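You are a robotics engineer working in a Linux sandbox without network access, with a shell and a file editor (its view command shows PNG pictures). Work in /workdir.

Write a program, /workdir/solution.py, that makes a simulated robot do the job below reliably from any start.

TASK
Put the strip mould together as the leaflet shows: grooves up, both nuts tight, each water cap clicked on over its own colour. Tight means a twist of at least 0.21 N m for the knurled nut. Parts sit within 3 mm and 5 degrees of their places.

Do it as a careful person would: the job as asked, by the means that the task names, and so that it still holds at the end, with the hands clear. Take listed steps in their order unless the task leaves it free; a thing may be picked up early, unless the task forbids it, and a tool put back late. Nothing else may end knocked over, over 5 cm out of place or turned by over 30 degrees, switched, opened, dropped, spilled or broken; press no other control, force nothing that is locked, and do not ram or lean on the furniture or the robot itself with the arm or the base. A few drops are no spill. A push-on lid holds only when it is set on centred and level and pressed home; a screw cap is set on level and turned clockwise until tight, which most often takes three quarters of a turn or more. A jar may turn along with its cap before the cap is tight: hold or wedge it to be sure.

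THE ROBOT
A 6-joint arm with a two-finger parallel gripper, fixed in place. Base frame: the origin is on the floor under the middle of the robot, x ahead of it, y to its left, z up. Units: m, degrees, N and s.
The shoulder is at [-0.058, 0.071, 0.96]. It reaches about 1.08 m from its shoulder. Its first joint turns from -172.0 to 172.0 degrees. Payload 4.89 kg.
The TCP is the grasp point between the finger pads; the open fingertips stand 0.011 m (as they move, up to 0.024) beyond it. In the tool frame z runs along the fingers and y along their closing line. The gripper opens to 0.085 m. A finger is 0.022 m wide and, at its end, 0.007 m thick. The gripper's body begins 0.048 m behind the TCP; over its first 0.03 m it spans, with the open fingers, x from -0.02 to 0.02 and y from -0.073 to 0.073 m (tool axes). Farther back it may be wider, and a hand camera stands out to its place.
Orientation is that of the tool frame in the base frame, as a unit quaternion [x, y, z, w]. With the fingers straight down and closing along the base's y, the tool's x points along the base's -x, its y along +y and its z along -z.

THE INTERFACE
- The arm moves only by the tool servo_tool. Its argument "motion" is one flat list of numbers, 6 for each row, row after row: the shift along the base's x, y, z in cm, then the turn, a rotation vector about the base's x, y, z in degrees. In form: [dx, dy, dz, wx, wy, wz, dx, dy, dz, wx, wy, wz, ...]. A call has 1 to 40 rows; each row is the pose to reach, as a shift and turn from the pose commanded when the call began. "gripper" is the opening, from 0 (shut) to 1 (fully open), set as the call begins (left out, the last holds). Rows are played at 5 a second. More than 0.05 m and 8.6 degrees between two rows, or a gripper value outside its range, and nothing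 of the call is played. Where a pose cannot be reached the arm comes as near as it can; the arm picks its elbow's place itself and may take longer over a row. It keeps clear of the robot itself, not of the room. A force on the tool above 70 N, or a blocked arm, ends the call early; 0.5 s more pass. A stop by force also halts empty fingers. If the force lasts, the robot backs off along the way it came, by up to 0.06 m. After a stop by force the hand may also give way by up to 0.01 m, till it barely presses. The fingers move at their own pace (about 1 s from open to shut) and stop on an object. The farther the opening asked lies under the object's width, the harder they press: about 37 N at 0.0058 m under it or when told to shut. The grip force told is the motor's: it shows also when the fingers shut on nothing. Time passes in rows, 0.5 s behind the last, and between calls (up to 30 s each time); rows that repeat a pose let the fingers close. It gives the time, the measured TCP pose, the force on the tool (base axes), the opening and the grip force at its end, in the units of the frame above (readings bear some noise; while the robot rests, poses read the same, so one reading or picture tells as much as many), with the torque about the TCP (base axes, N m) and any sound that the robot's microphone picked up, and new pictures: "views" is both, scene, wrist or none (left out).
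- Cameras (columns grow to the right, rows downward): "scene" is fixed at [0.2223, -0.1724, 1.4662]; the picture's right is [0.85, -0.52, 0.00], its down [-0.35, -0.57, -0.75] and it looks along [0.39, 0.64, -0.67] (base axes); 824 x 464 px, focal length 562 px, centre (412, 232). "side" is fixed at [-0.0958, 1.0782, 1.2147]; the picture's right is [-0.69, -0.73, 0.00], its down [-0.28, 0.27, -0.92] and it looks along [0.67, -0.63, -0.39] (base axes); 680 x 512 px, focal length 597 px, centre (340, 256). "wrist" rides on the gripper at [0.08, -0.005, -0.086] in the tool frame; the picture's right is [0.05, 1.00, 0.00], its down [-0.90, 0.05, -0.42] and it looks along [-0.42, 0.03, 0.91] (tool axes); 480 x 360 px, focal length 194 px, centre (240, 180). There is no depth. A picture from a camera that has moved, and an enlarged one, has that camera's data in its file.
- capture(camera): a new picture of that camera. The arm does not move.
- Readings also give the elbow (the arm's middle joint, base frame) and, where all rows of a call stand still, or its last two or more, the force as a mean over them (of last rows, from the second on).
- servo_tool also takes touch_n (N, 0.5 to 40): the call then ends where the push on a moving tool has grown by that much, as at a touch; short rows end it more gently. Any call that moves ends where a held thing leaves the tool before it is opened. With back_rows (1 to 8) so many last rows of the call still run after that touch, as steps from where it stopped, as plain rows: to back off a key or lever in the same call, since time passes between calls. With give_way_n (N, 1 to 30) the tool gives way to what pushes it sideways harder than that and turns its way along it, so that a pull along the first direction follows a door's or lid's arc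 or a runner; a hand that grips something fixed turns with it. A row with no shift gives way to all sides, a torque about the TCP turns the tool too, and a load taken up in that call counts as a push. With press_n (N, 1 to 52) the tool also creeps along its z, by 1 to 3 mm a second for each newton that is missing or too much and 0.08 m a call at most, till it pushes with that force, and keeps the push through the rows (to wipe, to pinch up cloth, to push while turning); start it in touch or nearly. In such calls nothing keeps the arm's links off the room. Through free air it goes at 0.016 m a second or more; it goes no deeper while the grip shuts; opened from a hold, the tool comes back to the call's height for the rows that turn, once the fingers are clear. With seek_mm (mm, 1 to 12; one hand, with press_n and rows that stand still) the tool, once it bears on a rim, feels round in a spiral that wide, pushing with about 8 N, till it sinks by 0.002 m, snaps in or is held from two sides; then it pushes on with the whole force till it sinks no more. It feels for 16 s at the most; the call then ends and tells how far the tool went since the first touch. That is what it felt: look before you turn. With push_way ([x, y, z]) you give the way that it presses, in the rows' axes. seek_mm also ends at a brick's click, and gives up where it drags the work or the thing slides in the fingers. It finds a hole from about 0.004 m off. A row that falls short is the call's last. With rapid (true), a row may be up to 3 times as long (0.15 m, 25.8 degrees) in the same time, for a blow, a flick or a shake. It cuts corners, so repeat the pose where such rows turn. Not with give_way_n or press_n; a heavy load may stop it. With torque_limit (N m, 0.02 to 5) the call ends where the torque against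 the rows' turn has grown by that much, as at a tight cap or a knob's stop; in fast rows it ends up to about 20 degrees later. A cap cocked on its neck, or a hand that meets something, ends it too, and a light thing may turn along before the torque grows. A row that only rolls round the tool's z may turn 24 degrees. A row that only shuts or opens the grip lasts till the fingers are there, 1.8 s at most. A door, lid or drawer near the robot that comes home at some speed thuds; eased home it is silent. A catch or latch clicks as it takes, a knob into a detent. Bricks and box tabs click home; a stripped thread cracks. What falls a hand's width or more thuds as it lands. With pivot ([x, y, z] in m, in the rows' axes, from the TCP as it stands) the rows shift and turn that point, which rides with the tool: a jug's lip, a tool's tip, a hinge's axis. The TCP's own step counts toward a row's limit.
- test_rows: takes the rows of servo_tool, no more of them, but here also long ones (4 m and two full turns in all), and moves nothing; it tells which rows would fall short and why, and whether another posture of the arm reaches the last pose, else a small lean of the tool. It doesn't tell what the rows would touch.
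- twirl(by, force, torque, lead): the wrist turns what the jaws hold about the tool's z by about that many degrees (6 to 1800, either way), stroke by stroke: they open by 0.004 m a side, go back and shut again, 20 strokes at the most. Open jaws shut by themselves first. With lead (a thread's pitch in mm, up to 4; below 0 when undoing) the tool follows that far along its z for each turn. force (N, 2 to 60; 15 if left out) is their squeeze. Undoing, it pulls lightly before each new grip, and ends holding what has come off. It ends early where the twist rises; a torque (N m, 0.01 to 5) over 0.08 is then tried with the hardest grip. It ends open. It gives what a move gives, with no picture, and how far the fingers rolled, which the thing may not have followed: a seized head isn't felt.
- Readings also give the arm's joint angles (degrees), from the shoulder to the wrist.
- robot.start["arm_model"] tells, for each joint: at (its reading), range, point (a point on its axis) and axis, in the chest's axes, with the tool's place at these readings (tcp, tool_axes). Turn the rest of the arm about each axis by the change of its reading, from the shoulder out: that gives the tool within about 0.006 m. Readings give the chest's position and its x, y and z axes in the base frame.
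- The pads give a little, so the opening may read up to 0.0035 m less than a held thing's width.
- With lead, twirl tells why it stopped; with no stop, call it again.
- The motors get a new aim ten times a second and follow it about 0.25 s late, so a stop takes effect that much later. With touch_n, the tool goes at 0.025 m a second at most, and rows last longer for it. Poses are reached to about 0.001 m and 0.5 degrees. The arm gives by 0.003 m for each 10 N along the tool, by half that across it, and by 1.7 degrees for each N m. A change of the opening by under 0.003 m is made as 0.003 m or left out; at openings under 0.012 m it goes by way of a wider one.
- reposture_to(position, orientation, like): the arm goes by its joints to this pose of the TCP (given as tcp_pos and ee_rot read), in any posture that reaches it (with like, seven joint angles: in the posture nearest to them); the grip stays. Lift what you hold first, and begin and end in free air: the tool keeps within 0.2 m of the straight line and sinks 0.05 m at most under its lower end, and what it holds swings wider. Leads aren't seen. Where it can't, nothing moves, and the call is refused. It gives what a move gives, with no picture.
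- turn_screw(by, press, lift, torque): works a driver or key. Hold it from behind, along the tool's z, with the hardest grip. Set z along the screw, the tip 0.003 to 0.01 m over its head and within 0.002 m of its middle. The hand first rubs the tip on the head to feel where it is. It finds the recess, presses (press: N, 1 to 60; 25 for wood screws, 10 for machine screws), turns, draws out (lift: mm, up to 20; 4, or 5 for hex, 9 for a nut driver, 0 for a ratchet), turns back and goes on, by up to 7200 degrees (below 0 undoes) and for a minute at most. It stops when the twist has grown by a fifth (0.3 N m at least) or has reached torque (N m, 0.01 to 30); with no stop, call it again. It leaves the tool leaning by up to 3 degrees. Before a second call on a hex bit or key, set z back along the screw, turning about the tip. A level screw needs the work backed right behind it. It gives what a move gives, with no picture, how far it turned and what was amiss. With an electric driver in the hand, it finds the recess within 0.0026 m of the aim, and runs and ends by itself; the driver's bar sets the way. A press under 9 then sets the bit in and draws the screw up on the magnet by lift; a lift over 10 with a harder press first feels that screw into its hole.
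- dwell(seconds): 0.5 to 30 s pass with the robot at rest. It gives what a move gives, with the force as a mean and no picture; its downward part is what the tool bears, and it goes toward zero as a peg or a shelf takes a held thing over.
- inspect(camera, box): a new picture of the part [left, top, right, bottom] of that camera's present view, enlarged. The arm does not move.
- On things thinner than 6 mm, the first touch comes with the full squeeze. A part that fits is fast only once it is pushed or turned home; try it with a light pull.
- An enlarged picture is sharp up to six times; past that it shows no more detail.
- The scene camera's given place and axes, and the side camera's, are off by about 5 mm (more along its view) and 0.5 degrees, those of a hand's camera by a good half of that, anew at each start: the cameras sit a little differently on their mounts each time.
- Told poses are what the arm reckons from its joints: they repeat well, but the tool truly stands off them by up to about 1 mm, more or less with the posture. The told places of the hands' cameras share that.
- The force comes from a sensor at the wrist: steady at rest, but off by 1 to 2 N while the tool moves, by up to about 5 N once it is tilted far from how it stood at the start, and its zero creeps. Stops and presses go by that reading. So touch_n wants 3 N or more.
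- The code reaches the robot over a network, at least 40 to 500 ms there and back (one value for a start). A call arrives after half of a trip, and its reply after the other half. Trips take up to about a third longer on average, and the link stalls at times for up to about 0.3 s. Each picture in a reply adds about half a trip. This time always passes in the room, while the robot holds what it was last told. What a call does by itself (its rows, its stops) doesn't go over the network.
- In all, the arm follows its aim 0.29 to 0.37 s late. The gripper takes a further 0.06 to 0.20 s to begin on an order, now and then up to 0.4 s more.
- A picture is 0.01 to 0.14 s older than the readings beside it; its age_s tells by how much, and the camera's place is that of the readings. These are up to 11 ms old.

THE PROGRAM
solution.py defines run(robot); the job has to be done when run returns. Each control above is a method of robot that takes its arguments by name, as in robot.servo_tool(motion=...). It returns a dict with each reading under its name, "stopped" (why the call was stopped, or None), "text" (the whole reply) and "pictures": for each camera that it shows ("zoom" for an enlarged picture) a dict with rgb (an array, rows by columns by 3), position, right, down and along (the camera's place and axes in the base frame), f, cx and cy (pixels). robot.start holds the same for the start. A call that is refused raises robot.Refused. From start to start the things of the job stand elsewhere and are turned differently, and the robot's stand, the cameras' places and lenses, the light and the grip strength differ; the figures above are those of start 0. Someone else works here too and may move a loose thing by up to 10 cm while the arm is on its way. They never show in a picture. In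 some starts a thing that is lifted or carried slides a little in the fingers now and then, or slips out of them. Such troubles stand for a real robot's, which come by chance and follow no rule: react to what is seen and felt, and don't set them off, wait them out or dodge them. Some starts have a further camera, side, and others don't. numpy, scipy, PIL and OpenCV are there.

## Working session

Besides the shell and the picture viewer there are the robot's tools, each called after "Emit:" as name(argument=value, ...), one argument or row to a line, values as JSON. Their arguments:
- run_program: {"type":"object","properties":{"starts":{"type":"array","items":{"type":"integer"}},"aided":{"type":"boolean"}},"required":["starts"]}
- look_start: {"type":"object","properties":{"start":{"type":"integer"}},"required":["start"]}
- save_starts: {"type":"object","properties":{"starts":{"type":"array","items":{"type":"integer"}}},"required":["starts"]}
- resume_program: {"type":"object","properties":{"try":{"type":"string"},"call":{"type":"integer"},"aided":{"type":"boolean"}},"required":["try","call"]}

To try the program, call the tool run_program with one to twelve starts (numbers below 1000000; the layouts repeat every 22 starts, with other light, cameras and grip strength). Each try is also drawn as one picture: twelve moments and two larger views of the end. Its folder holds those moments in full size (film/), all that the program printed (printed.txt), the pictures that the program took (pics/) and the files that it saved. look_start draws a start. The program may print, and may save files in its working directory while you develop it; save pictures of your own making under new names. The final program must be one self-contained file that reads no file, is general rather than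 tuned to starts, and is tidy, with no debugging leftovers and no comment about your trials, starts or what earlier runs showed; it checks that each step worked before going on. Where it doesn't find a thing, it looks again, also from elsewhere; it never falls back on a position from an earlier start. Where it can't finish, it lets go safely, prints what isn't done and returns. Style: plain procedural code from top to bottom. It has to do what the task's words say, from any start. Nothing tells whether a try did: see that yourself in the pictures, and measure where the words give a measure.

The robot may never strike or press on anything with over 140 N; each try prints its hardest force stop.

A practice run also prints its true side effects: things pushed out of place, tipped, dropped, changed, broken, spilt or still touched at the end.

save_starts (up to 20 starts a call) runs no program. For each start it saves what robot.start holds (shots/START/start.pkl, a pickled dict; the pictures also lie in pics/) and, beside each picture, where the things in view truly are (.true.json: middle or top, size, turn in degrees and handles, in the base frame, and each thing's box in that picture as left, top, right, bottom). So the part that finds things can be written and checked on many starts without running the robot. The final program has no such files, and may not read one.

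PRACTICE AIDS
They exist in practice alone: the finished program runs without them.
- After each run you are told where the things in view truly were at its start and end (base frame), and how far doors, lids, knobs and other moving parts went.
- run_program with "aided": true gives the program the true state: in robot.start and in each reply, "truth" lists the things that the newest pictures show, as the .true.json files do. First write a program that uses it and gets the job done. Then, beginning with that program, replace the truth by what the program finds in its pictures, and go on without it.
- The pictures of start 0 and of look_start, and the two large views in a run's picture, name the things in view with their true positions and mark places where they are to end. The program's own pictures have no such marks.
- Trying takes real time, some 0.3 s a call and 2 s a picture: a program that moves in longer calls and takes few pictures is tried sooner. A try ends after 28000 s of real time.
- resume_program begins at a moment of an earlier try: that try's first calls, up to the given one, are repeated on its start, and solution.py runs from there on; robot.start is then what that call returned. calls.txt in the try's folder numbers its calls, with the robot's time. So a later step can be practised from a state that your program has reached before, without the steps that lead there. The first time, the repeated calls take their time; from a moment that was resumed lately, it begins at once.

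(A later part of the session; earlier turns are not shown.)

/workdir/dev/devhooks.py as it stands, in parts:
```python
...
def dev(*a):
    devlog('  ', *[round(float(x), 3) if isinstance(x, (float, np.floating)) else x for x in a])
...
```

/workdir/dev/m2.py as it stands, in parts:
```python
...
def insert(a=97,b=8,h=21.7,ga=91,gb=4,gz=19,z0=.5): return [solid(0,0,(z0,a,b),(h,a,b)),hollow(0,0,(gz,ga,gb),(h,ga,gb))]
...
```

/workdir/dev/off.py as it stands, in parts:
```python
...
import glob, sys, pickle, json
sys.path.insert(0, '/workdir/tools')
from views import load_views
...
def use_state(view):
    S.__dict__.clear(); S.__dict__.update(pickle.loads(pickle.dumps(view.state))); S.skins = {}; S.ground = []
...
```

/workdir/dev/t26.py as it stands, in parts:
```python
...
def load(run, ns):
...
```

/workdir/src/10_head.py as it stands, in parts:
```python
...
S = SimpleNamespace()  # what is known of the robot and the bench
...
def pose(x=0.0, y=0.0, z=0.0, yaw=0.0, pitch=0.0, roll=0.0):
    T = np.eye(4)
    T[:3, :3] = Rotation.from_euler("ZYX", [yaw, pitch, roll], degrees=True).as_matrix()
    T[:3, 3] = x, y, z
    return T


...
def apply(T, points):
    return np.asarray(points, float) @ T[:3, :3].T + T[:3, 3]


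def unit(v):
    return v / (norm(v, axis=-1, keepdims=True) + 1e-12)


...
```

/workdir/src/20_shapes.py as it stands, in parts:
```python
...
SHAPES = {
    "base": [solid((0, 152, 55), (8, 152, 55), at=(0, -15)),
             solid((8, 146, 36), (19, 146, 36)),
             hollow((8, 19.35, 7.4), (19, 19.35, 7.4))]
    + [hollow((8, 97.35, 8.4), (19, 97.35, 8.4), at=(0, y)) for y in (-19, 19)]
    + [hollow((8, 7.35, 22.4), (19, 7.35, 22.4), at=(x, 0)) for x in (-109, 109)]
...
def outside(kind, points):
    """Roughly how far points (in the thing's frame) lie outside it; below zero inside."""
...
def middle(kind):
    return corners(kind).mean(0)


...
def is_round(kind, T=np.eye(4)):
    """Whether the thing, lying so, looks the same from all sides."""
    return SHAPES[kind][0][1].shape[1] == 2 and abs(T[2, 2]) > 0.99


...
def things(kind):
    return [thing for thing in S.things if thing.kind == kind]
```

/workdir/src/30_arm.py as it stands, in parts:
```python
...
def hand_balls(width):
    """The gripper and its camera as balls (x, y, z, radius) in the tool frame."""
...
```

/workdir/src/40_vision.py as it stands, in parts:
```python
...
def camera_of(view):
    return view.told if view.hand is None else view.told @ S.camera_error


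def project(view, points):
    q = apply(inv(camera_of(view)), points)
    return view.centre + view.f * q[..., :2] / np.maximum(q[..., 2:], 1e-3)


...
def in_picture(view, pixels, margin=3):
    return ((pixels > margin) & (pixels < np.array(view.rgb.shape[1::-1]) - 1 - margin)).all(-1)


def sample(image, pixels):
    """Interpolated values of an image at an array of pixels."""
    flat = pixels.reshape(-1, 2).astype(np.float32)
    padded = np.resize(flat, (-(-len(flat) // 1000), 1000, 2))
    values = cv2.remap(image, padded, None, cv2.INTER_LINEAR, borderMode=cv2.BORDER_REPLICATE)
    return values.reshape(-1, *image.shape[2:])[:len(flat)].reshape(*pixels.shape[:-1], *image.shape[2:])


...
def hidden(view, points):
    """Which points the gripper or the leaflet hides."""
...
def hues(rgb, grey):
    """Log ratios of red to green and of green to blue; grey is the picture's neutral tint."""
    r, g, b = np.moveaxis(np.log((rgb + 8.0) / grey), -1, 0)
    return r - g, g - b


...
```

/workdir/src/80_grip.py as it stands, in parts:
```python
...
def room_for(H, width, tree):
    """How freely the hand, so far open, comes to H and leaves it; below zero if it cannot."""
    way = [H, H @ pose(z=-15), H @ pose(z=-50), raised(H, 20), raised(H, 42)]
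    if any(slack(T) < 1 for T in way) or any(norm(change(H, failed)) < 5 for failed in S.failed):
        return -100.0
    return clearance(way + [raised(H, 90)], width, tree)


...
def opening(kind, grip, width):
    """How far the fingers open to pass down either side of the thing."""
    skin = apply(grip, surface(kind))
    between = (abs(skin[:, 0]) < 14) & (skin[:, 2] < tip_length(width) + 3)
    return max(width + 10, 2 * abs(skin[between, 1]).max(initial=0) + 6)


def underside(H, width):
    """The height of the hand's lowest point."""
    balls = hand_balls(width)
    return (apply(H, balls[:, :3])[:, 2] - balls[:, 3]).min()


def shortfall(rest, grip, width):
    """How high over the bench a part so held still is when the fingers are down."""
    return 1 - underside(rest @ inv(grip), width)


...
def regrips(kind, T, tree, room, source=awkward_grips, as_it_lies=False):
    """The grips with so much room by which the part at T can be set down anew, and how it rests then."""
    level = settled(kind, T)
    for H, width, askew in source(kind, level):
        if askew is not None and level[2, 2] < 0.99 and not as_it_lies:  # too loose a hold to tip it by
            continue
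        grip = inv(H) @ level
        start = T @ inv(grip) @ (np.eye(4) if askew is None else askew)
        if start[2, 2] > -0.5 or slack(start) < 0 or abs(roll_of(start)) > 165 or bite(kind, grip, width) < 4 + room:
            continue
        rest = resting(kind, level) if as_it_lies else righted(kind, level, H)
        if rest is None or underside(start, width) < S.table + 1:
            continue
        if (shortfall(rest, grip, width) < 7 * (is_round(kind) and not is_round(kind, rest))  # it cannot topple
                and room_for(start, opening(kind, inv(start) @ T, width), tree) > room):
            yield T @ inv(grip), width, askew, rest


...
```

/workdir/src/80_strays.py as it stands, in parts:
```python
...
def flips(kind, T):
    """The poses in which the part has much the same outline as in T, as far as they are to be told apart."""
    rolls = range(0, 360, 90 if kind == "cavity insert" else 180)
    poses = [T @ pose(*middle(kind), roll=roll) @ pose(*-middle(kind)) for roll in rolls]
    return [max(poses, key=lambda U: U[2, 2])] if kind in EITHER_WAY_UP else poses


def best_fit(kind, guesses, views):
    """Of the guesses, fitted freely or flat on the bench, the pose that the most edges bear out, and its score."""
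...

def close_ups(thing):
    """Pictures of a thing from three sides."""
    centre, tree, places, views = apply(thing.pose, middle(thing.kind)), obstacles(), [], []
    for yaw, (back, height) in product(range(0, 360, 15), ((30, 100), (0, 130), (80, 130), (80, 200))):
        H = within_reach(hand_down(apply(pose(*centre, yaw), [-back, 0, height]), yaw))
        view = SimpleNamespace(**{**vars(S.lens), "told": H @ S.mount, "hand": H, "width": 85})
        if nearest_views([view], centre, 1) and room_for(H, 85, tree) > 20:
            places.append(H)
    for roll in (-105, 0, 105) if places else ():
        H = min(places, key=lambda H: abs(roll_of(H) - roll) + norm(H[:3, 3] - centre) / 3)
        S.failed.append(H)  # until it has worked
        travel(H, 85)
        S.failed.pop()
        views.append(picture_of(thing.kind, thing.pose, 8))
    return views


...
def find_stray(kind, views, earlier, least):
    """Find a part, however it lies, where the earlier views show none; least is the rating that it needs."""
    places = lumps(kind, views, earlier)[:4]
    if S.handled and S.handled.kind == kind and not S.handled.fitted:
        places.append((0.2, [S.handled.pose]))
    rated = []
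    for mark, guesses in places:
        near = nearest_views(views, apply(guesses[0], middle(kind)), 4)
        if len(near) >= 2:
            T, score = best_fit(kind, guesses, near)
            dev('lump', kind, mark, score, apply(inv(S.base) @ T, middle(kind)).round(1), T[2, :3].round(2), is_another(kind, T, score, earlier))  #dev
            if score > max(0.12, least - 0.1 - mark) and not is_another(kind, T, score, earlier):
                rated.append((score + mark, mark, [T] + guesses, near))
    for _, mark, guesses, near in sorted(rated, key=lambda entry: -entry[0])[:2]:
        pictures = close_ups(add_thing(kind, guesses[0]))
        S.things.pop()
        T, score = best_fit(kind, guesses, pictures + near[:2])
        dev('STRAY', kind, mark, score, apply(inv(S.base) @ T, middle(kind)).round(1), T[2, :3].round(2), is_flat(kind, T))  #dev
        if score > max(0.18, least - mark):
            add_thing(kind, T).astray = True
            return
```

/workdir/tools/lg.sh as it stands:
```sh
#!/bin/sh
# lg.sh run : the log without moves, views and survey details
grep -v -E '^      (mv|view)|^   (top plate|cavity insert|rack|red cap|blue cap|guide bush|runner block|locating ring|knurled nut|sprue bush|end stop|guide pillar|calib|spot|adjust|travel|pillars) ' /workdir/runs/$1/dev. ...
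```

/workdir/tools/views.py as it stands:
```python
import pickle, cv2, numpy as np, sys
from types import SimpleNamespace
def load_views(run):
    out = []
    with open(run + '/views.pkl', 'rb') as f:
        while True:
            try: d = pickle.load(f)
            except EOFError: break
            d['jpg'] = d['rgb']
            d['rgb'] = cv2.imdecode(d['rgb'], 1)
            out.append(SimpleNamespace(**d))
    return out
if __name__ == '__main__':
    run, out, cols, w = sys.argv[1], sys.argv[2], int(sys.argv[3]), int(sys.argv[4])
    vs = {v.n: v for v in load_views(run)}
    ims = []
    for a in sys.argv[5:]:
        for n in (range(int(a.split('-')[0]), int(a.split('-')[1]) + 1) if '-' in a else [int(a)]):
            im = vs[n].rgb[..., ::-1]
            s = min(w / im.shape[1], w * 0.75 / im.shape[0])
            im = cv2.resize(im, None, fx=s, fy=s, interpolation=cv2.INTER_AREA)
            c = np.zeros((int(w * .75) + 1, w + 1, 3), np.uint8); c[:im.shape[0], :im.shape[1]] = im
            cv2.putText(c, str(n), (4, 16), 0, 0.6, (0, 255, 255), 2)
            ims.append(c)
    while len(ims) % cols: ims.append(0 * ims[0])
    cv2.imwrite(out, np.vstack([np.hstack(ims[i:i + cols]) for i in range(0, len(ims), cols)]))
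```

```bash
cd /workdir && cat > dev/t44.py <<'EOF'
"""collect insert stray cases: pose, close-ups, state"""
exec(open('/workdir/dev/off.py').read())
kind = 'cavity insert'
cases = []
for run_ in sorted(glob.glob('/workdir/runs/03*')):
    if not os.path.exists(run_ + '/views.pkl') or 'STRAY cavity' not in open(run_ + '/dev.log').read(): continue
    last = []; want = []
    for l in open(run_ + '/dev.log'):
        w = l.split()
        if w and w[0] == 'view': last.append(int(w[1]))
        if 'lump' in l: mark = len(last)
        if 'STRAY cavity' in l and float(w[4]) > 0.3: want.append(last[mark:][-3:])
    need = {n for ns in want for n in ns} | {ns[-1] + 1 for ns in want if ns}
    vs = {}
    with open(run_ + '/views.pkl', 'rb') as f:
        while True:
            try: d = pickle.load(f)
            except EOFError: break
            if d['n'] in need: vs[d['n']] = d
    sh = pickle.load(open(run_ + '/stock.pkl', 'rb'))[1]['leaflet']
    for ns in want:
        if ns and ns[-1] + 1 in vs: cases.append((run_[-12:], [vs[n] for n in ns], vs[ns[-1] + 1]['state'], sh))
pickle.dump(cases, open('/tmp/inserts.pkl', 'wb'))
print(len(cases))
EOF
python3 dev/t44.py; cat > dev/t45.py <<'EOF'
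exec(open('/workdir/dev/off.py').read())
kind = 'cavity insert'
for name, ds, state, sh in pickle.load(open('/tmp/inserts.pkl', 'rb')):
    SHAPES['leaflet'] = sh
    use_state(SimpleNamespace(state=state))
    views = [SimpleNamespace(**{**d, 'rgb': cv2.imdecode(d['rgb'], 1)}) for d in ds]
    th = [t for t in things(kind) if getattr(t, 'astray', False)]
    if not th: print(name, 'none'); continue
    th = th[0]
    print(name, views[0].n, th.pose[2, :3].round(2))
    for roll in (0, 180, 90, 270):
        U = th.pose @ pose(*middle(kind), roll=roll)
        h = (11 if roll % 180 == 0 else 8) * S.scale
        row = []
        for v in views:
            eye = apply(inv(U), camera_of(v)[:3, 3]) - [0, 0, h]
            facing = unit(eye[1:])[1]
            if facing > 0.05:
                out = []
                for y in (0, 6, -6):
                    pts = apply(U, [(x, y, h) for x in range(-85, 86, 5)])
                    px = project(v, pts); ok = in_picture(v, px) & ~hidden(v, pts)
                    rgb = sample(v.rgb, px[ok]).astype(float)
                    out.append(np.median(hues(rgb, np.ones(3))[0]))
                row.append('f%.2f: %.2f (%.2f %.2f)' % (facing, *out))
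        print('    ', roll, ' | '.join(row))
EOF
python3 dev/t45.py
```

```text
29
/031_start87 8 [-0.1   0.99  0.04]
     0 f0.43: 0.95 (0.40 0.32)
     180 f0.32: 0.24 (0.21 0.44) | f0.14: 0.23 (0.09 0.49)
     90 
     270 f0.87: 0.48 (0.48 0.48) | f0.92: 0.49 (0.49 0.49) | f0.98: 0.48 (0.48 0.47)
/032_start82 8 [ 0.    1.   -0.02]
     0 f0.35: 1.00 (0.36 0.27) | f0.24: 0.65 (0.28 0.04)
     180 f0.46: 0.31 (0.30 0.40)
     90 
     270 f0.91: 0.44 (0.44 0.44) | f0.95: 0.44 (0.45 0.45) | f0.86: 0.45 (0.46 0.45)
034_start100 36 [ 0.   -1.   -0.02]
     0 f0.19: 0.59 (0.10 0.28)
     180 f0.58: 0.41 (0.42 0.41) | f0.40: 0.28 (0.39 0.22)
     90 f0.78: 0.46 (0.47 0.46) | f0.89: 0.45 (0.45 0.45) | f0.97: 0.47 (0.47 0.47)
     270 
/034_start90 30 [-0. -0.  1.]
     0 f0.90: 0.37 (0.35 0.36) | f0.96: 0.38 (0.37 0.37) | f0.85: 0.39 (0.38 0.38)
     180 
     90 f0.37: 0.25 (0.26 0.25) | f0.22: 0.11 (0.12 0.10)
     270 f0.48: 0.27 (0.29 0.28)
/034_start93 42 [0. 0. 1.]
     0 f0.90: 0.44 (0.43 0.43) | f0.90: 0.45 (0.44 0.44) | f0.97: 0.44 (0.43 0.43)
     180 
     90 f0.38: 0.29 (0.30 0.29)
     270 f0.39: 0.30 (0.29 0.29) | f0.17: 0.08 (0.05 0.08)
/034_start94 30 [0. 0. 1.]
     0 f0.91: 0.63 (0.60 0.61) | f0.96: 0.62 (0.61 0.60) | f0.87: 0.63 (0.61 0.61)
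     180 
     90 f0.43: 0.48 (0.49 0.48)
     270 f0.36: 0.46 (0.44 0.48) | f0.23: 0.33 (0.33 0.34)
/034_start95 48 [-0.  0.  1.]
     0 f0.90: 0.45 (0.44 0.45) | f0.93: 0.49 (0.47 0.47) | f0.91: 0.51 (0.48 0.48)
     180 
     90 f0.36: 0.28 (0.29 0.28)
     270 f0.38: 0.30 (0.29 0.32) | f0.30: 0.24 (0.22 0.24)
/034_start95 59 [ 0. -0.  1.]
     0 f0.83: 0.48 (0.46 0.45) | f0.86: 0.49 (0.48 0.48) | f0.98: 0.49 (0.48 0.48)
     180 
     90 f0.51: 0.38 (0.38 0.39) | f0.45: 0.33 (0.33 0.32)
     270 f0.16: 0.06 (0.05 0.06)
035_start104 30 [ 0. -0.  1.]
     0 f0.89: 0.61 (0.59 0.58) | f0.98: 0.61 (0.60 0.61) | f0.86: 0.62 (0.61 0.60)
     180 
     90 f0.41: 0.47 (0.49 0.47) | f0.16: 0.22 (0.25 0.20)
     270 f0.46: 0.49 (0.49 0.50)
035_start104 48 [ 0. -0.  1.]Traceback (most recent call last):
  File "/workdir/dev/t45.py", line 23, in <module>
    rgb = sample(v.rgb, px[ok]).astype(float)
          ~~~~~~^^^^^^^^^^^^^^^
  File "/workdir/src/40_vision.py", line 38, in sample
    values = cv2.remap(image, padded, None, cv2.INTER_LINEAR, borderMode=cv2.BORDER_REPLICATE)
cv2.error: OpenCV(4.12.0) /io/opencv/modules/imgproc/src/imgwarp.cpp:1703: error: (-215:Assertion failed) !_map1.empty() in function 'remap'
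```

```bash
cd /workdir && cat > dev/t45.py <<'EOF'
exec(open('/workdir/dev/off.py').read())
kind = 'cavity insert'
ims = []
for name, ds, state, sh in pickle.load(open('/tmp/inserts.pkl', 'rb')):
    SHAPES['leaflet'] = sh
    use_state(SimpleNamespace(state=state))
    views = [SimpleNamespace(**{**d, 'rgb': cv2.imdecode(d['rgb'], 1)}) for d in ds]
    th = [t for t in things(kind) if getattr(t, 'astray', False)]
    if not th: print(name, 'none'); continue
    th = th[-1]
    line_ = '%s %d %s' % (name, views[0].n, th.pose[2, :3].round(1))
    for roll in (0, 180, 90, 270):
        U = th.pose @ pose(*middle(kind), roll=roll)
        h = (11 if roll % 180 == 0 else 8) * S.scale
        row = []
        for v in views:
            eye = apply(inv(U), camera_of(v)[:3, 3]) - [0, 0, h]
            facing = unit(eye[1:])[1]
            if facing > 0.1:
                pts = apply(U, [[(x, y, h) for x in range(-70, 71, 4)] for y in np.arange(-5, 5.1, 0.25)])
                prof = np.median(np.log(sample(v.rgb, project(v, pts)) + 8.0), axis=1)
                prof2 = np.log(sample(v.rgb, project(v, pts)) + 8.0); prof2 = np.median(prof2 - prof2.mean(0), axis=1)
                row.append('f%.2f:%.2f' % (facing, np.ptp(prof2, axis=0).max()))
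        line_ += '   [%d] ' % roll + ' '.join(row)
    print(line_)
EOF
python3 dev/t45.py
```

```text
/031_start87 8 [-0.1  1.   0. ]   [0] f0.43:0.62   [180] f0.32:0.12 f0.14:0.57   [90]    [270] f0.87:0.10 f0.92:0.04 f0.98:0.11
/032_start82 8 [ 0.  1. -0.]   [0] f0.35:1.18 f0.24:0.99   [180] f0.46:0.12   [90]    [270] f0.91:0.02 f0.95:0.05 f0.86:0.03
034_start100 36 [ 0. -1. -0.]   [0] f0.19:1.21   [180] f0.58:0.36 f0.40:0.15   [90] f0.78:0.06 f0.89:0.02 f0.97:0.07   [270] 
/034_start90 30 [-0. -0.  1.]   [0] f0.90:1.53 f0.96:0.78 f0.85:1.45   [180]    [90] f0.37:0.07 f0.22:0.05   [270] f0.48:0.03
/034_start93 42 [0. 0. 1.]   [0] f0.90:1.90 f0.90:1.65 f0.97:1.34   [180]    [90] f0.38:0.07   [270] f0.39:0.07 f0.17:0.04
/034_start94 30 [0. 0. 1.]   [0] f0.91:1.47 f0.96:1.48 f0.87:1.40   [180]    [90] f0.43:0.04   [270] f0.36:0.06 f0.23:0.06
/034_start95 48 [-0.  0.  1.]   [0] f0.90:1.91 f0.93:1.48 f0.91:1.73   [180]    [90] f0.36:0.03   [270] f0.38:0.07 f0.30:0.03
/034_start95 59 [ 0. -0.  1.]   [0] f0.83:2.05 f0.86:1.62 f0.98:0.65   [180]    [90] f0.51:0.06 f0.45:0.05   [270] f0.16:0.03
035_start104 30 [ 0. -0.  1.]   [0] f0.89:1.57 f0.98:0.92 f0.86:1.44   [180]    [90] f0.41:0.05 f0.16:0.03   [270] f0.46:0.05
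035_start104 48 [-0.1 -1.   0.1]   [0] f0.54:0.78   [180] f0.39:0.13   [90] f0.89:0.05 f0.99:0.03 f0.80:0.03   [270] 
035_start105 32 [-0. -0.  1.]   [0] f0.90:0.97 f0.96:1.67 f0.84:1.46   [180]    [90] f0.38:0.04 f0.22:0.09   [270] f0.49:0.04
035_start105 43 [0. 0. 1.]   [0] f0.90:1.04 f0.96:1.55 f0.84:1.49   [180]    [90] f0.39:0.04 f0.22:0.09   [270] f0.49:0.04
035_start106 32 [ 0. -0.  1.]   [0] f0.88:2.04 f0.92:1.42 f0.95:1.47   [180]    [90] f0.42:0.05   [270] f0.34:0.03 f0.24:0.03
035_start106 43 [-0.  0.  1.]   [0] f0.88:2.03 f0.92:1.41 f0.95:1.51   [180]    [90] f0.34:0.02 f0.24:0.03   [270] f0.42:0.04
035_start106 54 [ 0. -0.  1.]   [0] f0.88:1.92 f0.92:1.47 f0.95:1.54   [180]    [90] f0.42:0.04   [270] f0.34:0.03 f0.24:0.03
035_start106 65 [ 0. -0.  1.]   [0] f0.88:1.97 f0.92:1.47 f0.95:1.50   [180]    [90] f0.42:0.05   [270] f0.34:0.02 f0.24:0.04
035_start107 48 [-0.  0.  1.]   [0] f0.87:1.82 f0.98:0.54 f0.87:1.73   [180]    [90] f0.14:0.07 f0.43:0.03   [270] f0.45:0.03
035_start108 36 [-0.2  0.   1. ]   [0] f0.86:1.87 f0.95:1.34 f0.90:1.61   [180]    [90] f0.45:0.04   [270] f0.23:0.03 f0.39:0.05
035_start110 30 [-0. -0.  1.]   [0] f0.93:1.31 f0.95:1.19 f0.86:1.39   [180]    [90] f0.45:0.04   [270] f0.32:0.03 f0.27:0.04
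035_start110 47 [-0.  0.  1.]   [0] f0.96:0.85 f0.91:1.36 f0.88:1.45   [180]    [90] f0.22:0.09 f0.36:0.04   [270] f0.41:0.03
035_start111 30 [ 0. -1. -0.]   [0] f0.36:0.89   [180] f0.41:0.52 f0.15:0.49   [90] f0.91:0.07 f0.88:0.04 f0.98:0.02   [270] 
035_start111 48 [ 0.  1. -0.]   [0] f0.29:1.14   [180] f0.17:0.35 f0.44:0.06   [90]    [270] f0.97:0.08 f0.87:0.05 f0.94:0.05
037_start116 30 [0. 0. 1.]   [0] f0.94:1.79 f0.89:1.72 f0.89:1.75   [180]    [90] f0.30:0.06 f0.41:0.06   [270] f0.40:0.07
038_start129 32 [-0.  1.  0.]   [0] f0.43:0.04   [180] f0.39:0.91 f0.21:0.82   [90]    [270] f0.89:0.02 f0.96:0.10 f0.87:0.06
038_start129 46 [ 1. -0.  0.]   [0] f0.53:1.47   [180] f0.89:0.06   [90] f0.37:0.06 f0.99:0.09 f0.79:0.05   [270] 
038_start129 56 [-1.  0.  0.]   [0] f0.53:1.41   [180] f0.89:0.07   [90]    [270] f0.36:0.05 f0.99:0.06 f0.80:0.04
038_start129 66 [-1. -0. -0.]   [0] f0.53:1.44   [180] f0.89:0.08   [90]    [270] f0.36:0.04 f0.98:0.06 f0.80:0.04
038_start132 29 [ 0. -0.  1.]   [0] f0.91:1.80 f0.95:1.90 f0.85:1.84   [180]    [90] f0.48:0.04   [270] f0.36:0.04 f0.26:0.04
038_start133 29 [-0.  0.  1.]   [0] f0.91:1.96 f0.91:1.71 f0.92:1.62   [180]    [90] f0.34:0.04   [270] f0.35:0.10 f0.35:0.06
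```

```bash
cd /workdir && python3 - <<'EOF'
import sys
sys.path.insert(0,'/workdir/tools'); from ed import *
sub('80_strays.py', '''def close_ups(thing):''', '''def groove_contrast(T, views):
    """How much the shade changes across the face of an insert that T takes for the grooved one."""
    face = np.array([[(x, y, 22) for x in range(-70, 71, 4)] for y in np.linspace(-5, 5, 41)]) * S.scale
    contrasts = [0.4]  # between a plain and a grooved face
    for view in views:
        to_eye = apply(inv(T), camera_of(view)[:3, 3]) - face.mean((0, 1))
        if unit(to_eye[1:])[1] > 0.15:
            shade = np.log(sample(view.rgb, project(view, apply(T, face))) + 8.0)
            contrasts.append(np.ptp(np.median(shade - shade.mean(0), axis=1), axis=0).max())
    return np.mean(contrasts)


def close_ups(thing):''')
sub('80_strays.py', '''        T, score = best_fit(kind, guesses, pictures + near[:2])
''', '''        T, score = best_fit(kind, guesses, pictures + near[:2])
        if kind == "cavity insert":
            T = max(flips(kind, T)[::2], key=lambda U: groove_contrast(U, pictures))
''')
sub('80_grip.py', '''def underside(H, width):''', '''def meets_hand(kind, grip, width):
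    """Whether the thing, sitting so between the open fingers, would touch the hand anywhere."""
    balls = hand_balls(width)
    return (outside(kind, apply(inv(grip), balls[:, :3])) < 0.7 * balls[:, 3]).any()


def underside(H, width):''')
sub('80_grip.py', '''        if (shortfall(rest, grip, width) < 7 * (is_round(kind) and not is_round(kind, rest))  # it cannot topple
                and room_for(start, opening(kind, inv(start) @ T, width), tree) > room):
''', '''        gape = opening(kind, inv(start) @ T, width)
        if (shortfall(rest, grip, width) < 7 * (is_round(kind) and not is_round(kind, rest))  # it cannot topple
                and not meets_hand(kind, inv(start) @ T, gape) and room_for(start, gape, tree) > room):
''')
EOF
tools/lg.sh 038_start130 200 | grep -v "^ still" | sed -n '/===== knurled nut \[62/,$p;/===== knurled nut \[6[0-9]/,$p' | uniq | head -150
```

```text
===== knurled nut [65. 0.]
 plan 0 12.888
 there knurled nut 0.46 [0.47 0.45 0. 0. 0. 0. ]
 there knurled nut 0.426 [ 0.19 -0.02 0. 0. 0. 0. ]
 grip 0.43 [ 0.01 -0.19 0.28 0. 0. 0. ]
 load knurled nut 0.486 [ 0.13 -0. 0.02 0. 0.06 0. ] 0.64 [-0.1 -0.02 0.71 0. 1.41 0. ]
 base 0.56 [ 0.48 0.08 -0.01 0. 0. 0.02]
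 LOWERED knurled nut (0, 0) [-0.01 0.47 7.29 0.12 -0.17 -0.08] 7.288
 seated knurled nut 0.504 [0. 0. 0. 0. 0. 0.]
 seated guide bush 0.671 [-1. -0. 0. 0. 0. 0.]
 seated guide bush 0.645 [ 0. -0.5 0. 0. 0. 0. ]
 seated locating ring 0.674 [-0. 0.5 0. 0. 0. 0. ]
 seated knurled nut 0.414 [0. 0. 0. 0. 0. 0.]
 seated knurled nut 0.493 [-0.5 0.5 0. 0. 0. 0. ]
 seated sprue bush 0.755 [-0.5 -0. 0. 0. 0. 0. ]
===== blue cap [-115. -58.]
 plan 0 14.685
 there blue cap 0.658 [ 0.39 -0.02 0. 0. 0. 0. ]
 there blue cap 0.625 [0.13 0.13 0. 0. 0. 0. ]
 grip -0.326 [ 0.18 -0.11 -0. 0. 0. 0. ]
 load blue cap 0.624 [-0.03 -0.39 -0. -0. 0.03 -0. ] 0.655 [ 0.17 -0.4 -0.13 -0. 0.45 -0. ]
 base 0.479 [-0.27 -0.31 -0.06 0. 0. -0.14]
 LOWERED blue cap (0, 0) [-0.01 0.21 0.8 0.07 0.12 0.29] 0.8
 PRESSED blue cap 27.29 -0.514 True
 seated blue cap 0.6 [0. 0. 0. 0. 0. 0.]
===== red cap [-57. -58.]
 plan 0 14.73
 there red cap 0.677 [0.42 0.45 0. 0. 0. 0. ]
 there red cap 0.686 [ 0.22 -0.47 0. 0. 0. 0. ]
 grip -0.337 [ 0.29 -0.33 -0.3 0. 0. 0. ]
 load red cap 0.665 [-0.09 0.34 -0. 0. 0.02 0. ] 0.688 [ 0.04 0.34 -0.06 0. 0.36 0. ]
 base 0.507 [ 0.03 0.04 -0.04 0. 0. 0.08]
 LOWERED red cap (0, 0) [ 0.02 0.13 0.6 -0.12 -0.13 -0.12] 0.599
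 PRESSED red cap 27.56 -0.414 True
 seated red cap 0.624 [0. 0. 0. 0. 0. 0.]
===== blue cap [ 57. -58.]
 plan 0 14.806
 there blue cap 0.721 [ 0.12 -0.03 0. 0. 0. 0. ]
 there blue cap 0.689 [ 0.04 -0.05 0. 0. 0. 0. ]
 grip -0.351 [-0.06 0.02 -0.5 0. 0. 0. ]
 load blue cap 0.635 [ 0.09 -0.06 -0. 0. 0.04 -0. ] 0.698 [ 0.62 -0.05 -0.45 0. 0.68 -0. ]
 base 0.542 [ 0.34 0.22 -0.01 0. 0. -0.02]
 LOWERED blue cap (0, 0) [-0.15 0.48 0.6 -0.07 0.22 0.12] 0.604
 PRESSED blue cap 14.03 -0.214 True
 seated blue cap 0.659 [0. 0. 0. 0. 0. 0.]
===== red cap [115. -58.]
 plan 0 14.707
 there red cap 0.718 [0.32 0.08 0. 0. 0. 0. ]
 there red cap 0.709 [0.35 0.13 0. 0. 0. 0. ]
 grip -0.051 [ 0.31 -0.32 -0.5 0. 0. 0. ]
 load red cap 0.683 [ 0.01 0.08 -0. -0. 0.02 0. ] 0.691 [ 0.1 0.08 -0. -0. 0.37 0. ]
 base 0.539 [ 0.23 -0.1 -0.03 0. 0. 0.01]
 LOWERED red cap (0, 0) [-0.01 0.22 0.9 -0.02 -0.01 -0.24] 0.899
 PRESSED red cap 30.48 -0.514 True
 seated red cap 0.711 [-0. 0.5 0. 0. 0. 0. ]
 seated red cap 0.707 [-0.5 0.5 0. 0. 0. 0. ]
 seated red cap 0.827 [-0.5 0.5 0. 0. 0. 0. ]
 seated blue cap 0.753 [-1. 0.49 0. 0. 0. 0. ]
 seated blue cap 0.586 [-0.5 0.5 0. 0. 0. 0. ]
 seated guide bush 0.689 [-1. -0.01 0. 0. 0. 0. ]
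 seated guide bush 0.64 [-0.5 -0. 0. 0. 0. 0. ]
 seated locating ring 0.086 [1.49 1.51 0. 0. 0. 0. ]
 seated knurled nut 0.43 [-0.5 0.5 0. 0. 0. 0. ]
 seated knurled nut 0.476 [-0.5 0.5 0. 0. 0. 0. ]
 seated sprue bush 0.141 [ 1.5 -0.99 0. 0. 0. 0. ]
TROUBLE the locating ring has left its place
 follow base 0.685 [ 0.17 0.62 0. 0. 0. -0.01]
 lump locating ring 0.35 0.189 [-13.1 13.8 63.7] [ 0.78 -0.38 0.49] False
 lump locating ring 0.313 0.278 [-32. -39.1 61.6] [-0.31 0.88 0.35] False
 lump locating ring 0.296 0.603 [11.3 -3.8 48.1] [-0.01 0.01 1. ] False
 lump locating ring 0.269 0.255 [-53.2 -44.9 58.3] [-0.1 0.81 0.58] True
 STRAY locating ring 0.296 0.525 [11.4 -3.9 48.4] [ 0.01 -0.02 1. ] False
 lump sprue bush 0.378 0.316 [13.9 -3.7 59.1] [-0.1 0.11 -0.99] False
 lump sprue bush 0.358 0.275 [-43.9 7.2 64.9] [-0.91 -0.08 0.41] True
 lump sprue bush 0.341 0.258 [-11.9 -24.8 56.9] [ 0.72 0.38 -0.58] True
 lump sprue bush 0.256 0.189 [203.2 -1. 6.7] [-0.05 0.11 -0.99] True
 STRAY sprue bush 0.378 0.628 [11.1 -4. 56.4] [-0.56 0.3 0.77] False
 pillar -45 0.159
 pillar 0 0.171
 pillar 45 0.167
 STOCK lacking {'locating ring': 1} [('sprue bush', (0.8))]
===== sprue bush [0. 0.]
 bring sprue bush awkward_grips False 31.21 None 4 -83.294 [ 4. -4.] [ 7. -111.] [-0.6 0.3 0.8] [ 0. -0. 1.]
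 there sprue bush 0.766 [-0.38 -0.08 0. 0. -0. 0.63]
TROUBLE the fingers met something
 follow base 0.689 [0.03 0.1 0. 0. 0. 0.02]
 lump locating ring 0.352 0.159 [-24.6 -17.4 59.6] [ 0.39 -0.5 0.77] True
 lump locating ring 0.325 0.294 [-34.2 -34. 66.9] [ 0.44 -0.9 0.06] False
 lump locating ring 0.291 0.591 [11. -3.8 48.1] [ 0. -0.01 1. ] False
 lump locating ring 0.268 0.355 [-82.7 -44.7 57.4] [-0.27 -0.77 0.57] False
 STRAY locating ring 0.291 0.526 [11.1 -3.8 48. ] [-0.01 0.01 1. ] False
 lump sprue bush 0.387 0.273 [-44. 7.4 64.5] [-0.28 -0.87 0.41] True
 lump sprue bush 0.371 0.288 [19.8 -3.6 55.6] [-0.53 0.23 -0.82] False
 lump sprue bush 0.335 0.175 [ -1.1 -33.2 59.7] [ 0.38 -0.64 -0.66] True
 lump sprue bush 0.268 0.177 [208.3 -4.7 31.6] [-0.09 -0.81 -0.58] True
 lump sprue bush 0.2 0.592 [10.9 -4.1 55.7] [-0.54 0.29 0.79] False
 STRAY sprue bush 0.2 0.609 [10.9 -4.1 56. ] [-0.55 0.31 0.78] False
 pillar -45 0.165
 pillar 0 0.173
 pillar 45 0.17
 STOCK lacking {'locating ring': 1} [('sprue bush', (0.8))]
===== sprue bush [0. 0.]
 bring sprue bush awkward_grips False 30.934 None 4 96.762 [ 3. -4.] [ 7. -111.] [-0.5 0.3 0.8] [-0. 0. 1.]
 there sprue bush 0.65 [-0.16 0.13 0. 0. -0. -0.52]
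TROUBLE the fingers met something
 follow base 0.674 [ 0. -0.02 0. 0. 0. -0. ]
 lump locating ring 0.34 0.212 [ 0.7 -17.6 63.3] [-0.66 0.42 0.62] False
 lump locating ring 0.296 0.572 [ 9.8 -3.5 47.9] [-0.01 -0. 1. ] False
 lump locating ring 0.265 0.217 [ 18.1 -21.8 66.7] [-0.11 -0.96 0.26] True
 lump locating ring 0.244 0.317 [-66.2 -40.3 66.8] [-0.01 0.82 0.57] True
 STRAY locating ring 0.296 0.54 [ 9.7 -3.4 48.2] [-0.01 0. 1. ] False
 lump sprue bush 0.403 0.227 [-44.4 7.3 64.9] [-0.34 -0.84 0.43] True
 lump sprue bush 0.383 0.231 [12.4 -4.2 61.6] [ 0.17 -0.02 -0.98] False
 lump sprue bush 0.368 0.226 [-44.2 7.3 64.8] [-0.7 0.57 0.43] True
 lump sprue bush 0.34 0.157 [ -8.5 -35.7 52.7] [-0.42 0.89 -0.18] True
 lump sprue bush 0.2 0.56 [ 9.8 -3.7 55.4] [-0.54 0.29 0.79] False
 STRAY sprue bush 0.2 0.582 [ 9.7 -3.7 56.1] [-0.55 0.3 0.78] False
 pillar -45 0.157
 pillar 0 0.167
 pillar 45 0.172
 STOCK lacking {'locating ring': 1} [('sprue bush', (0.8))]
===== sprue bush [0. 0.]
 bring sprue bush awkward_grips False 22.987 None 4 -80.653 [ 2. -4.] [ 7. -111.] [-0.6 0.3 0.8] [ 0. -0. 1.]
 there sprue bush 0.739 [ 0.26 0.37 0. 0. 0. -1.65]
TROUBLE the fingers met something
 follow base 0.676 [-0.15 -0.08 0. 0. 0. -0. ]
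 lump locating ring 0.347 0.238 [-25.7 21.4 70.8] [-0.87 -0.28 0.4 ] True
 lump locating ring 0.301 0.633 [ 9.5 -3.1 47.6] [-0.02 0.01 1. ] False
 lump locating ring 0.236 0.26 [-67.6 -40.7 61.7] [-0.01 0.92 0.4 ] False
 lump locating ring 0.225 0.257 [-130.6 -34.5 29.3] [-0.05 0.98 0.2 ] True
 STRAY locating ring 0.301 0.546 [ 9.5 -3.2 48.1] [0.03 0. 1. ] False
 lump sprue bush 0.361 0.584 [ 9.4 -3.5 55.3] [-0.6 -0.14 0.79] False
 lump sprue bush 0.361 0.3 [-44.3 7.6 64. ] [ 0.47 -0.78 0.41] True
 lump sprue bush 0.333 0.276 [-11.7 -24.5 56.4] [ 0.73 0.37 -0.57] True
 lump sprue bush 0.289 0.053 [203.8 -2.4 11. ] [-0. -0. -1.] True
 lump sprue bush 0.2 0.582 [ 9.4 -3.5 55.3] [-0.55 0.27 0.79] False
 STRAY sprue bush 0.361 0.606 [ 9.3 -3.5 55.9] [-0.59 -0.2 0.78] False
 pillar -45 0.161
 pillar 0 0.168
 pillar 45 0.174
 STOCK lacking {'locating ring': 1} [('sprue bush', (0.8))]
===== sprue bush [0. 0.]
 bring sprue bush awkward_grips False 22.797 None 4 99.865 [ 2. -4.] [ 7. -111.] [-0.6 -0.2 0.8] [-0. -0. 1.]
 there sprue bush 0.61 [-0.29 -0.24 0. -0. 0. 0.22]
TROUBLE the fingers met something
```

```bash
cd /workdir && sed -n '/seated sprue bush 0.755/,/===== red cap/p' runs/038_start130/dev.log | cut -c1-230; for r in 027_start72 034_start97 035_start102; do echo == $r; tools/lg.sh $r 160 | grep -v "^ still\|^ lump" | grep -B8 -A22 "has left its place" | head -50; done
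```

```text
   seated sprue bush 0.755 [-0.5 -0.   0.   0.   0.   0. ]
===== blue cap [-115.  -58.]
   plan 0 14.685
      mv t=1157 n=1 {'gripper': 0.313} p [ -0.1 -40.3 150. ] err [-0.04 -0.15  0.    0.11  0.   -0.06] F [-0.6  0.4 -0.3] T [-0.13 -0.05  0.01] w 26.3 g 0
   travel height 150.0 stops 1 1
      mv t=1162 n=16 {'gripper': 0.313} p [ 217.6 -246.7   77.6] err [ 0.04  0.4  -0.7  -0.23 -0.11 -0.2 ] F [-0.6 -0.2 -0.2] T [ 0.   -0.08  0.02] w 26.3 g 0
      view 111 (360, 480) f 1026 real 1862
   there blue cap 0.658 [ 0.39 -0.02  0.    0.    0.    0.  ]
      mv t=1165 n=10 {'touch_n': 6} p [ 217.8 -246.8   28.3] err [-0.16  0.33 -0.   -0.23 -0.11 -0.2 ] F [-0.4  0.6 -0.2] T [-0.12 -0.05  0.01] w 26.3 g 0
      mv t=1167 n=1 {'gripper': 0.0} p [ 217.8 -246.7   28.3] err [-0.16  0.43 -0.   -0.23 -0.11 -0.2 ] F [-0.5  0.6  0.1] T [-0.1  -0.05  0.01] w 16.3 g 21
      view 112 (360, 480) f 1026 real 1866
   there blue cap 0.625 [0.13 0.13 0.   0.   0.   0.  ]
   grip -0.326 [ 0.18 -0.11 -0.    0.    0.    0.  ]
      mv t=1169 n=2 {} p [ 217.9 -246.8   36. ] err [-0.03  0.24 -0.3  -0.18 -0.09 -0.16] F [-0.6  0.4 -0.3] T [-0.08 -0.06  0.  ] w 16.3 g 22
   travel height 74.737 stops 1 1
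      mv t=1173 n=16 {} p [-115.3  -57.8   74.6] err [-0.39  0.33 -0.14 -0.02  0.11  0.15] F [-1.   0.3  0.3] T [-0.02 -0.04 -0.02] w 16.3 g 22
      view 113 (360, 480) f 855 real 1873
   load blue cap 0.624 [-0.03 -0.39 -0.   -0.    0.03 -0.  ] 0.655 [ 0.17 -0.4  -0.13 -0.    0.45 -0.  ]
      view 114 (720, 960) f 684 real 1878
   base 0.479 [-0.27 -0.31 -0.06  0.    0.   -0.14]
      mv t=1178 n=1 {} p [-115.3  -58.2   63.1] err [-0.01  0.11 -0.02 -0.03 -0.01  0.29] F [-0.5  0.2  0. ] T [-0.05 -0.06  0.  ] w 16.3 g 22
      mv t=1181 n=9 {'touch_n': 10} p [-115.3  -58.1   48.4] err [-0.01  0.21  2.8   0.07  0.12  0.29] F [-0.1 -1.   6.6] T [-0.02 -0.07  0.  ] w 16.3 g 22
   LOWERED blue cap (0, 0) [-0.01  0.21  0.8   0.07  0.12  0.29] 0.8
      mv t=1183 n=1 {'gripper': 0.286} p [-115.2  -58.1   48.4] err [ 0.09  0.21  2.8  -0.04  0.11  0.29] F [-0.5 -0.1  0.6] T [-0.01 -0.04  0.02] w 24.8 g 0
      mv t=1187 n=4 {} p [-115.2  -58.    81. ] err [ 0.07  0.3   0.09 -0.04  0.09  0.26] F [-0.5 -0.  -0.1] T [-0.04 -0.05  0.02] w 24.8 g 0
      mv t=1188 n=4 {'gripper': 0.0} p [-115.2  -58.    84. ] err [-0.43  0.31 -0.01 -0.02  0.11  0.29] F [-0.5  0.2 -0.2] T [-0.04 -0.07  0.  ] w 0.0 g 18
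      mv t=1192 n=13 {'touch_n': 10} p [-114.9  -58.5   63.1] err [-0.13 -0.19  5.09 -0.02  0.11  0.29] F [-0.8  0.1  1.3] T [-0.06 -0.09  0.02] w 0.0 g 13 stopped in row 13: the force on the tool changed by as much as was asked; 
      mv t=1194 n=3 {} p [-115.   -58.4   62.9] err [-0.22 -0.1   3.3  -0.02  0.11  0.29] F [ 0.2 -1.5  7.9] T [-0.1  -0.09  0.02] w 0.0 g 12
      mv t=1196 n=3 {} p [-115.   -58.4   62.8] err [-0.22 -0.1   6.7   0.1   0.13  0.29] F [ 1.2 -3.1 14.1] T [-0.18 -0.11  0.02] w 0.0 g 12
      mv t=1197 n=3 {} p [-115.   -58.4   62.6] err [-0.22 -0.1  10.    0.1   0.13  0.29] F [ 2.2 -4.7 20.4] T [-0.21 -0.15  0.02] w 0.0 g 12
      mv t=1199 n=3 {} p [-114.8  -58.5   61.5] err [-0.02 -0.19 12.4   0.1   0.13  0.29] F [ 3.5 -7.  27.3] T [-0.23 -0.22  0.01] w 0.0 g 12 heard: snap
   PRESSED blue cap 27.29 -0.514 True
      mv t=1201 n=5 {} p [-114.8  -58.7   73.4] err [-0.03 -0.39 -0.61 -0.02  0.11  0.29] F [-0.5  0.4 -0.7] T [-0.08 -0.06  0.01] w 0.0 g 18
      mv t=1203 n=5 {} p [-114.8  -58.8  118.7] err [-0.03 -0.46 -0.26 -0.01  0.1   0.27] F [-0.8  0.3 -0.3] T [-0.05 -0.11  0.01] w 0.0 g 18
      view 115 (360, 480) f 1026 real 1937
   seated blue cap 0.6 [0. 0. 0. 0. 0. 0.]
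===== red cap [-57. -58.]
== 027_start72
 base 0.67 [-0.16 0.38 0.02 0. 0. -0.01]
 LOWERED knurled nut (0, 0) [-0.2 0.5 7.44 -0.1 0.13 -0.04] 7.445
 seated knurled nut 0.609 [ 0.07 0.08 -0. 0. 0. 0. ]
 seated guide bush 0.702 [ 0.37 -0.02 0.03 0. 0. 0. ]
 seated guide bush 0.725 [ 0.03 -0.03 -0. 0. 0. 0. ]
 seated locating ring 0.14 [ 0.58 0.97 -0.03 0. 0. 0. ]
 seated sprue bush 0.805 [0.63 0.62 0.06 0. 0. 0. ]
 seated knurled nut 0.549 [ 0.12 0.06 -0.03 0. 0. 0. ]
TROUBLE the locating ring has left its place
 follow base 0.512 [ 0.14 -0.16 0. 0. 0. -0.02]
 faces locating ring [-4. 79.] [0.8, 0.71, 0.23, 0.23, 0.25, 0.27, 0.21, 0.25]
 faces locating ring [217. 178.] [0.17, 0.08, 0.22, 0.22, 0.07, 0.41, 0.14, 0.11]
 faces locating ring [221. 206.] [0.22, 0.13, 0.19, 0.19, 0.7, 0.48, 0.09, 0.1]
 faces locating ring [-149. 7.] [0.39, 0.3, 0.32, 0.32, 0.55, 0.36, 0.34, 0.45]
 faces locating ring [-16. 87.] [0.8, 0.71, 0.24, 0.24, 0.25, 0.27, 0.22, 0.27]
 faces locating ring [ 8. 87.] [0.8, 0.71, 0.23, 0.23, 0.25, 0.27, 0.21, 0.27]
 faces locating ring [211. 150.] [0.17, 0.08, 0.0, 0.0, 0.29, 0.35, 0.24, 0.33]
 faces locating ring [-7. 70.] [0.8, 0.71, 0.23, 0.23, 0.21, 0.27, 0.19, 0.26]
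 faces locating ring [169. 5.] [0.41, 0.32, 0.22, 0.22, 0.28, 0.27, 0.28, 0.24]
 STOCK lacking {} []
===== locating ring [0. 0.]
 plan 0 9.975
 there locating ring 0.547 [ 0.23 -0.21 0. 0. 0. 0. ]
 there locating ring 0.471 [-0.09 0.25 0. 0. 0. 0. ]
 grip -0.226 [-0.28 0.04 -0.25 0. 0. 0. ]
 load locating ring 0.657 [0.38 0.18 0.03 0. 0.04 0. ] 0.677 [-0.09 0.15 0.72 0. -0.45 0. ]
 base 0.68 [ 0.23 -0.4 0.01 0. 0. 0. ]
 LOWERED locating ring (0, 0) [-0.3 0.19 0.33 -0.05 0.1 0.11] 0.332
 seated locating ring 0.707 [-0.26 0.41 -0.11 0. 0. 0. ]
===== knurled nut [59. 0.]
 bring knurled nut awkward_grips False 40.0 None 4 155.269 [-379. 127.] [-265. 17.] [0. 0. 1.] [-0. 0. 1.]
== 034_start97
 base 0.573 [ 0.06 0.19 0.01 0. 0. -0.03]
 LOWERED knurled nut (0, 0) [-0.32 0.79 8.8 0.18 0.06 0.06] 8.802
 seated knurled nut 0.527 [0. 0. 0. 0. 0. 0.]
 seated guide bush 0.187 [-1.64 0.74 0. 0. 0. 0. ]
 seated locating ring 0.711 [-0.08 0.49 0. 0. 0. 0. ]
 seated knurled nut 0.542 [-0.57 0.41 0. 0. 0. 0. ]
 seated sprue bush 0.759 [0. 0. 0. 0. 0. 0.]
 seated guide bush 0.692 [0.99 0.16 0. 0. 0. 0. ]
TROUBLE the guide bush has left its place
 follow base 0.627 [0.11 0.52 0. 0. 0. 0.02]
 STRAY guide bush 0.199 0.488 [132.6 -0.7 42.3] [-0.03 -0.01 1. ] False
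 pillar -45 0.215
 pillar 0 0.187
 pillar 45 0.19
 STOCK lacking {} []
===== guide bush [-132. 0.]
 plan 0 5.772
 there guide bush 0.735 [ 0.05 -0.1 0. 0. 0. 0. ]
 there guide bush 0.531 [0.16 0.27 0. 0. 0. 0. ]
 grip -0.357 [-0.65 -0.24 -0.3 0. 0. 0. ]
 load guide bush 0.491 [ 0.38 -0.05 0.01 0. 0.09 -0. ] 0.635 [ 0.43 -0.11 0.88 -0. 2.95 -0. ]
 base 0.558 [ 0.51 0.04 0.01 0. 0. -0.03]
 LOWERED guide bush (0, 0) [-0.17 0.81 -0.37 -0.23 -0.15 -0.27] -0.37
 seated guide bush 0.74 [-0.57 0.41 0. 0. 0. 0. ]
===== knurled nut [63. 0.]
 plan 0 12.801
 there knurled nut 0.472 [-0.1 -0.19 0. 0. 0. 0. ]
 there knurled nut 0.502 [0.23 0.14 0. 0. 0. 0. ]
 grip 0.358 [-0.17 -0.22 -0.11 0. 0. 0. ]
 load knurled nut 0.561 [-0.19 -0.17 0.01 -0. 0.04 -0. ] 0.627 [ 0.18 -0.17 -0.11 -0. 1.8 -0. ]
 base 0.578 [ 0.21 -0.61 0.04 0. 0. 0.04]
 LOWERED knurled nut (0, 0) [ 0.18 0.66 8.7 0.07 0.01 -0.2 ] 8.702
 seated knurled nut 0.572 [-0.08 0.49 0. 0. 0. 0. ]
 seated locating ring 0.74 [-0.65 0.91 0. 0. 0. 0. ]
 seated knurled nut 0.51 [-0.16 0.99 0. 0. 0. 0. ]
 seated knurled nut 0.525 [-0.65 0.91 0. 0. 0. 0. ]
 seated sprue bush 0.74 [-0.65 0.91 0. 0. 0. 0. ]
 seated guide bush 0.18 [1.24 1.72 0. 0. 0. 0. ]
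 seated guide bush 0.761 [-0.65 0.91 0. 0. 0. 0. ]
TROUBLE the guide bush has left its place
 follow base 0.649 [ 0.62 0.53 0. 0. 0. -0.01]
 STRAY guide bush 0.194 0.293 [-128.4 4.8 37.7] [0.44 0.08 0.89] False
 STRAY guide bush 0.297 -0.03 [219.3 67. 8.5] [-0.08 -1. -0.02] False
 pillar -45 0.197
 pillar 0 0.175
 pillar 45 0.176
 STOCK lacking {} []
===== guide bush [132. 0.]
 plan 0 10.496
 there guide bush 0.571 [-0.49 -0.09 0. 0. 0. 0. ]
== 035_start102
 LOWERED knurled nut (0, 0) [-0.62 0.9 5.38 0.29 0.31 0.08] 5.382
 seated knurled nut 0.579 [0. 0. 0. 0. 0. 0.]
 seated guide bush 0.733 [-0.48 -0.13 0. 0. 0. 0. ]
 seated guide bush 0.735 [-0.13 0.48 0. 0. 0. 0. ]
 seated locating ring 0.125 [-0.26 0.97 0. 0. 0. 0. ]
 seated knurled nut 0.536 [-0.13 0.48 0. 0. 0. 0. ]
 seated sprue bush 0.772 [-0.48 -0.13 0. 0. 0. 0. ]
 seated knurled nut 0.537 [-0.13 0.48 0. 0. 0. 0. ]
TROUBLE the locating ring has left its place
 follow base 0.737 [ 0.27 0.29 0. 0. 0. -0.01]
 STRAY locating ring 0.635 0.452 [-13.6 78.2 13. ] [-0.34 0.35 0.87] False
 pillar -45 0.148
 pillar 0 0.164
 pillar 45 0.147
 STOCK lacking {} [('locating ring', (0.9))]
===== locating ring [0. 0.]
 bring locating ring awkward_grips False 13.884 None 4 42.119 [-14. 80.] [ -9. -111.] [-0.3 0.4 0.9] [ 0. -0. 1.]
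 there locating ring 0.474 [-0.07 0.12 0. -0. 0. -1.39]
 there locating ring 0.611 [-0.04 -0.32 0. -0. -0. 2.27]
 grip -1.066 [ 0.25 -0.05 -0.01 0. 0. 0. ]
 plan 0 9.955
 there locating ring 0.642 [-0.27 -0.03 0. 0. 0. 0. ]
 there locating ring 0.494 [-0.27 -0.19 0. 0. 0. 0. ]
 grip -1.1 [-0.35 0.34 -0.1 0. 0. 0. ]
 load locating ring 0.539 [ 0.52 -0.27 0.05 0. 0.16 0. ] 0.658 [-0.3 -0.22 1.12 0. -0.28 0. ]
 base 0.689 [ 0.36 -0.42 0.04 0. 0. -0. ]
 LOWERED locating ring (0, 0) [-0.44 -0.03 -0.02 0.23 -0.05 -0.02] -0.023
 seated locating ring 0.723 [-0.26 0.97 0. 0. 0. 0. ]
===== blue cap [-109. -55.]
 plan 0 14.441
 there blue cap 0.626 [-0.04 0.14 0. 0. 0. 0. ]
```

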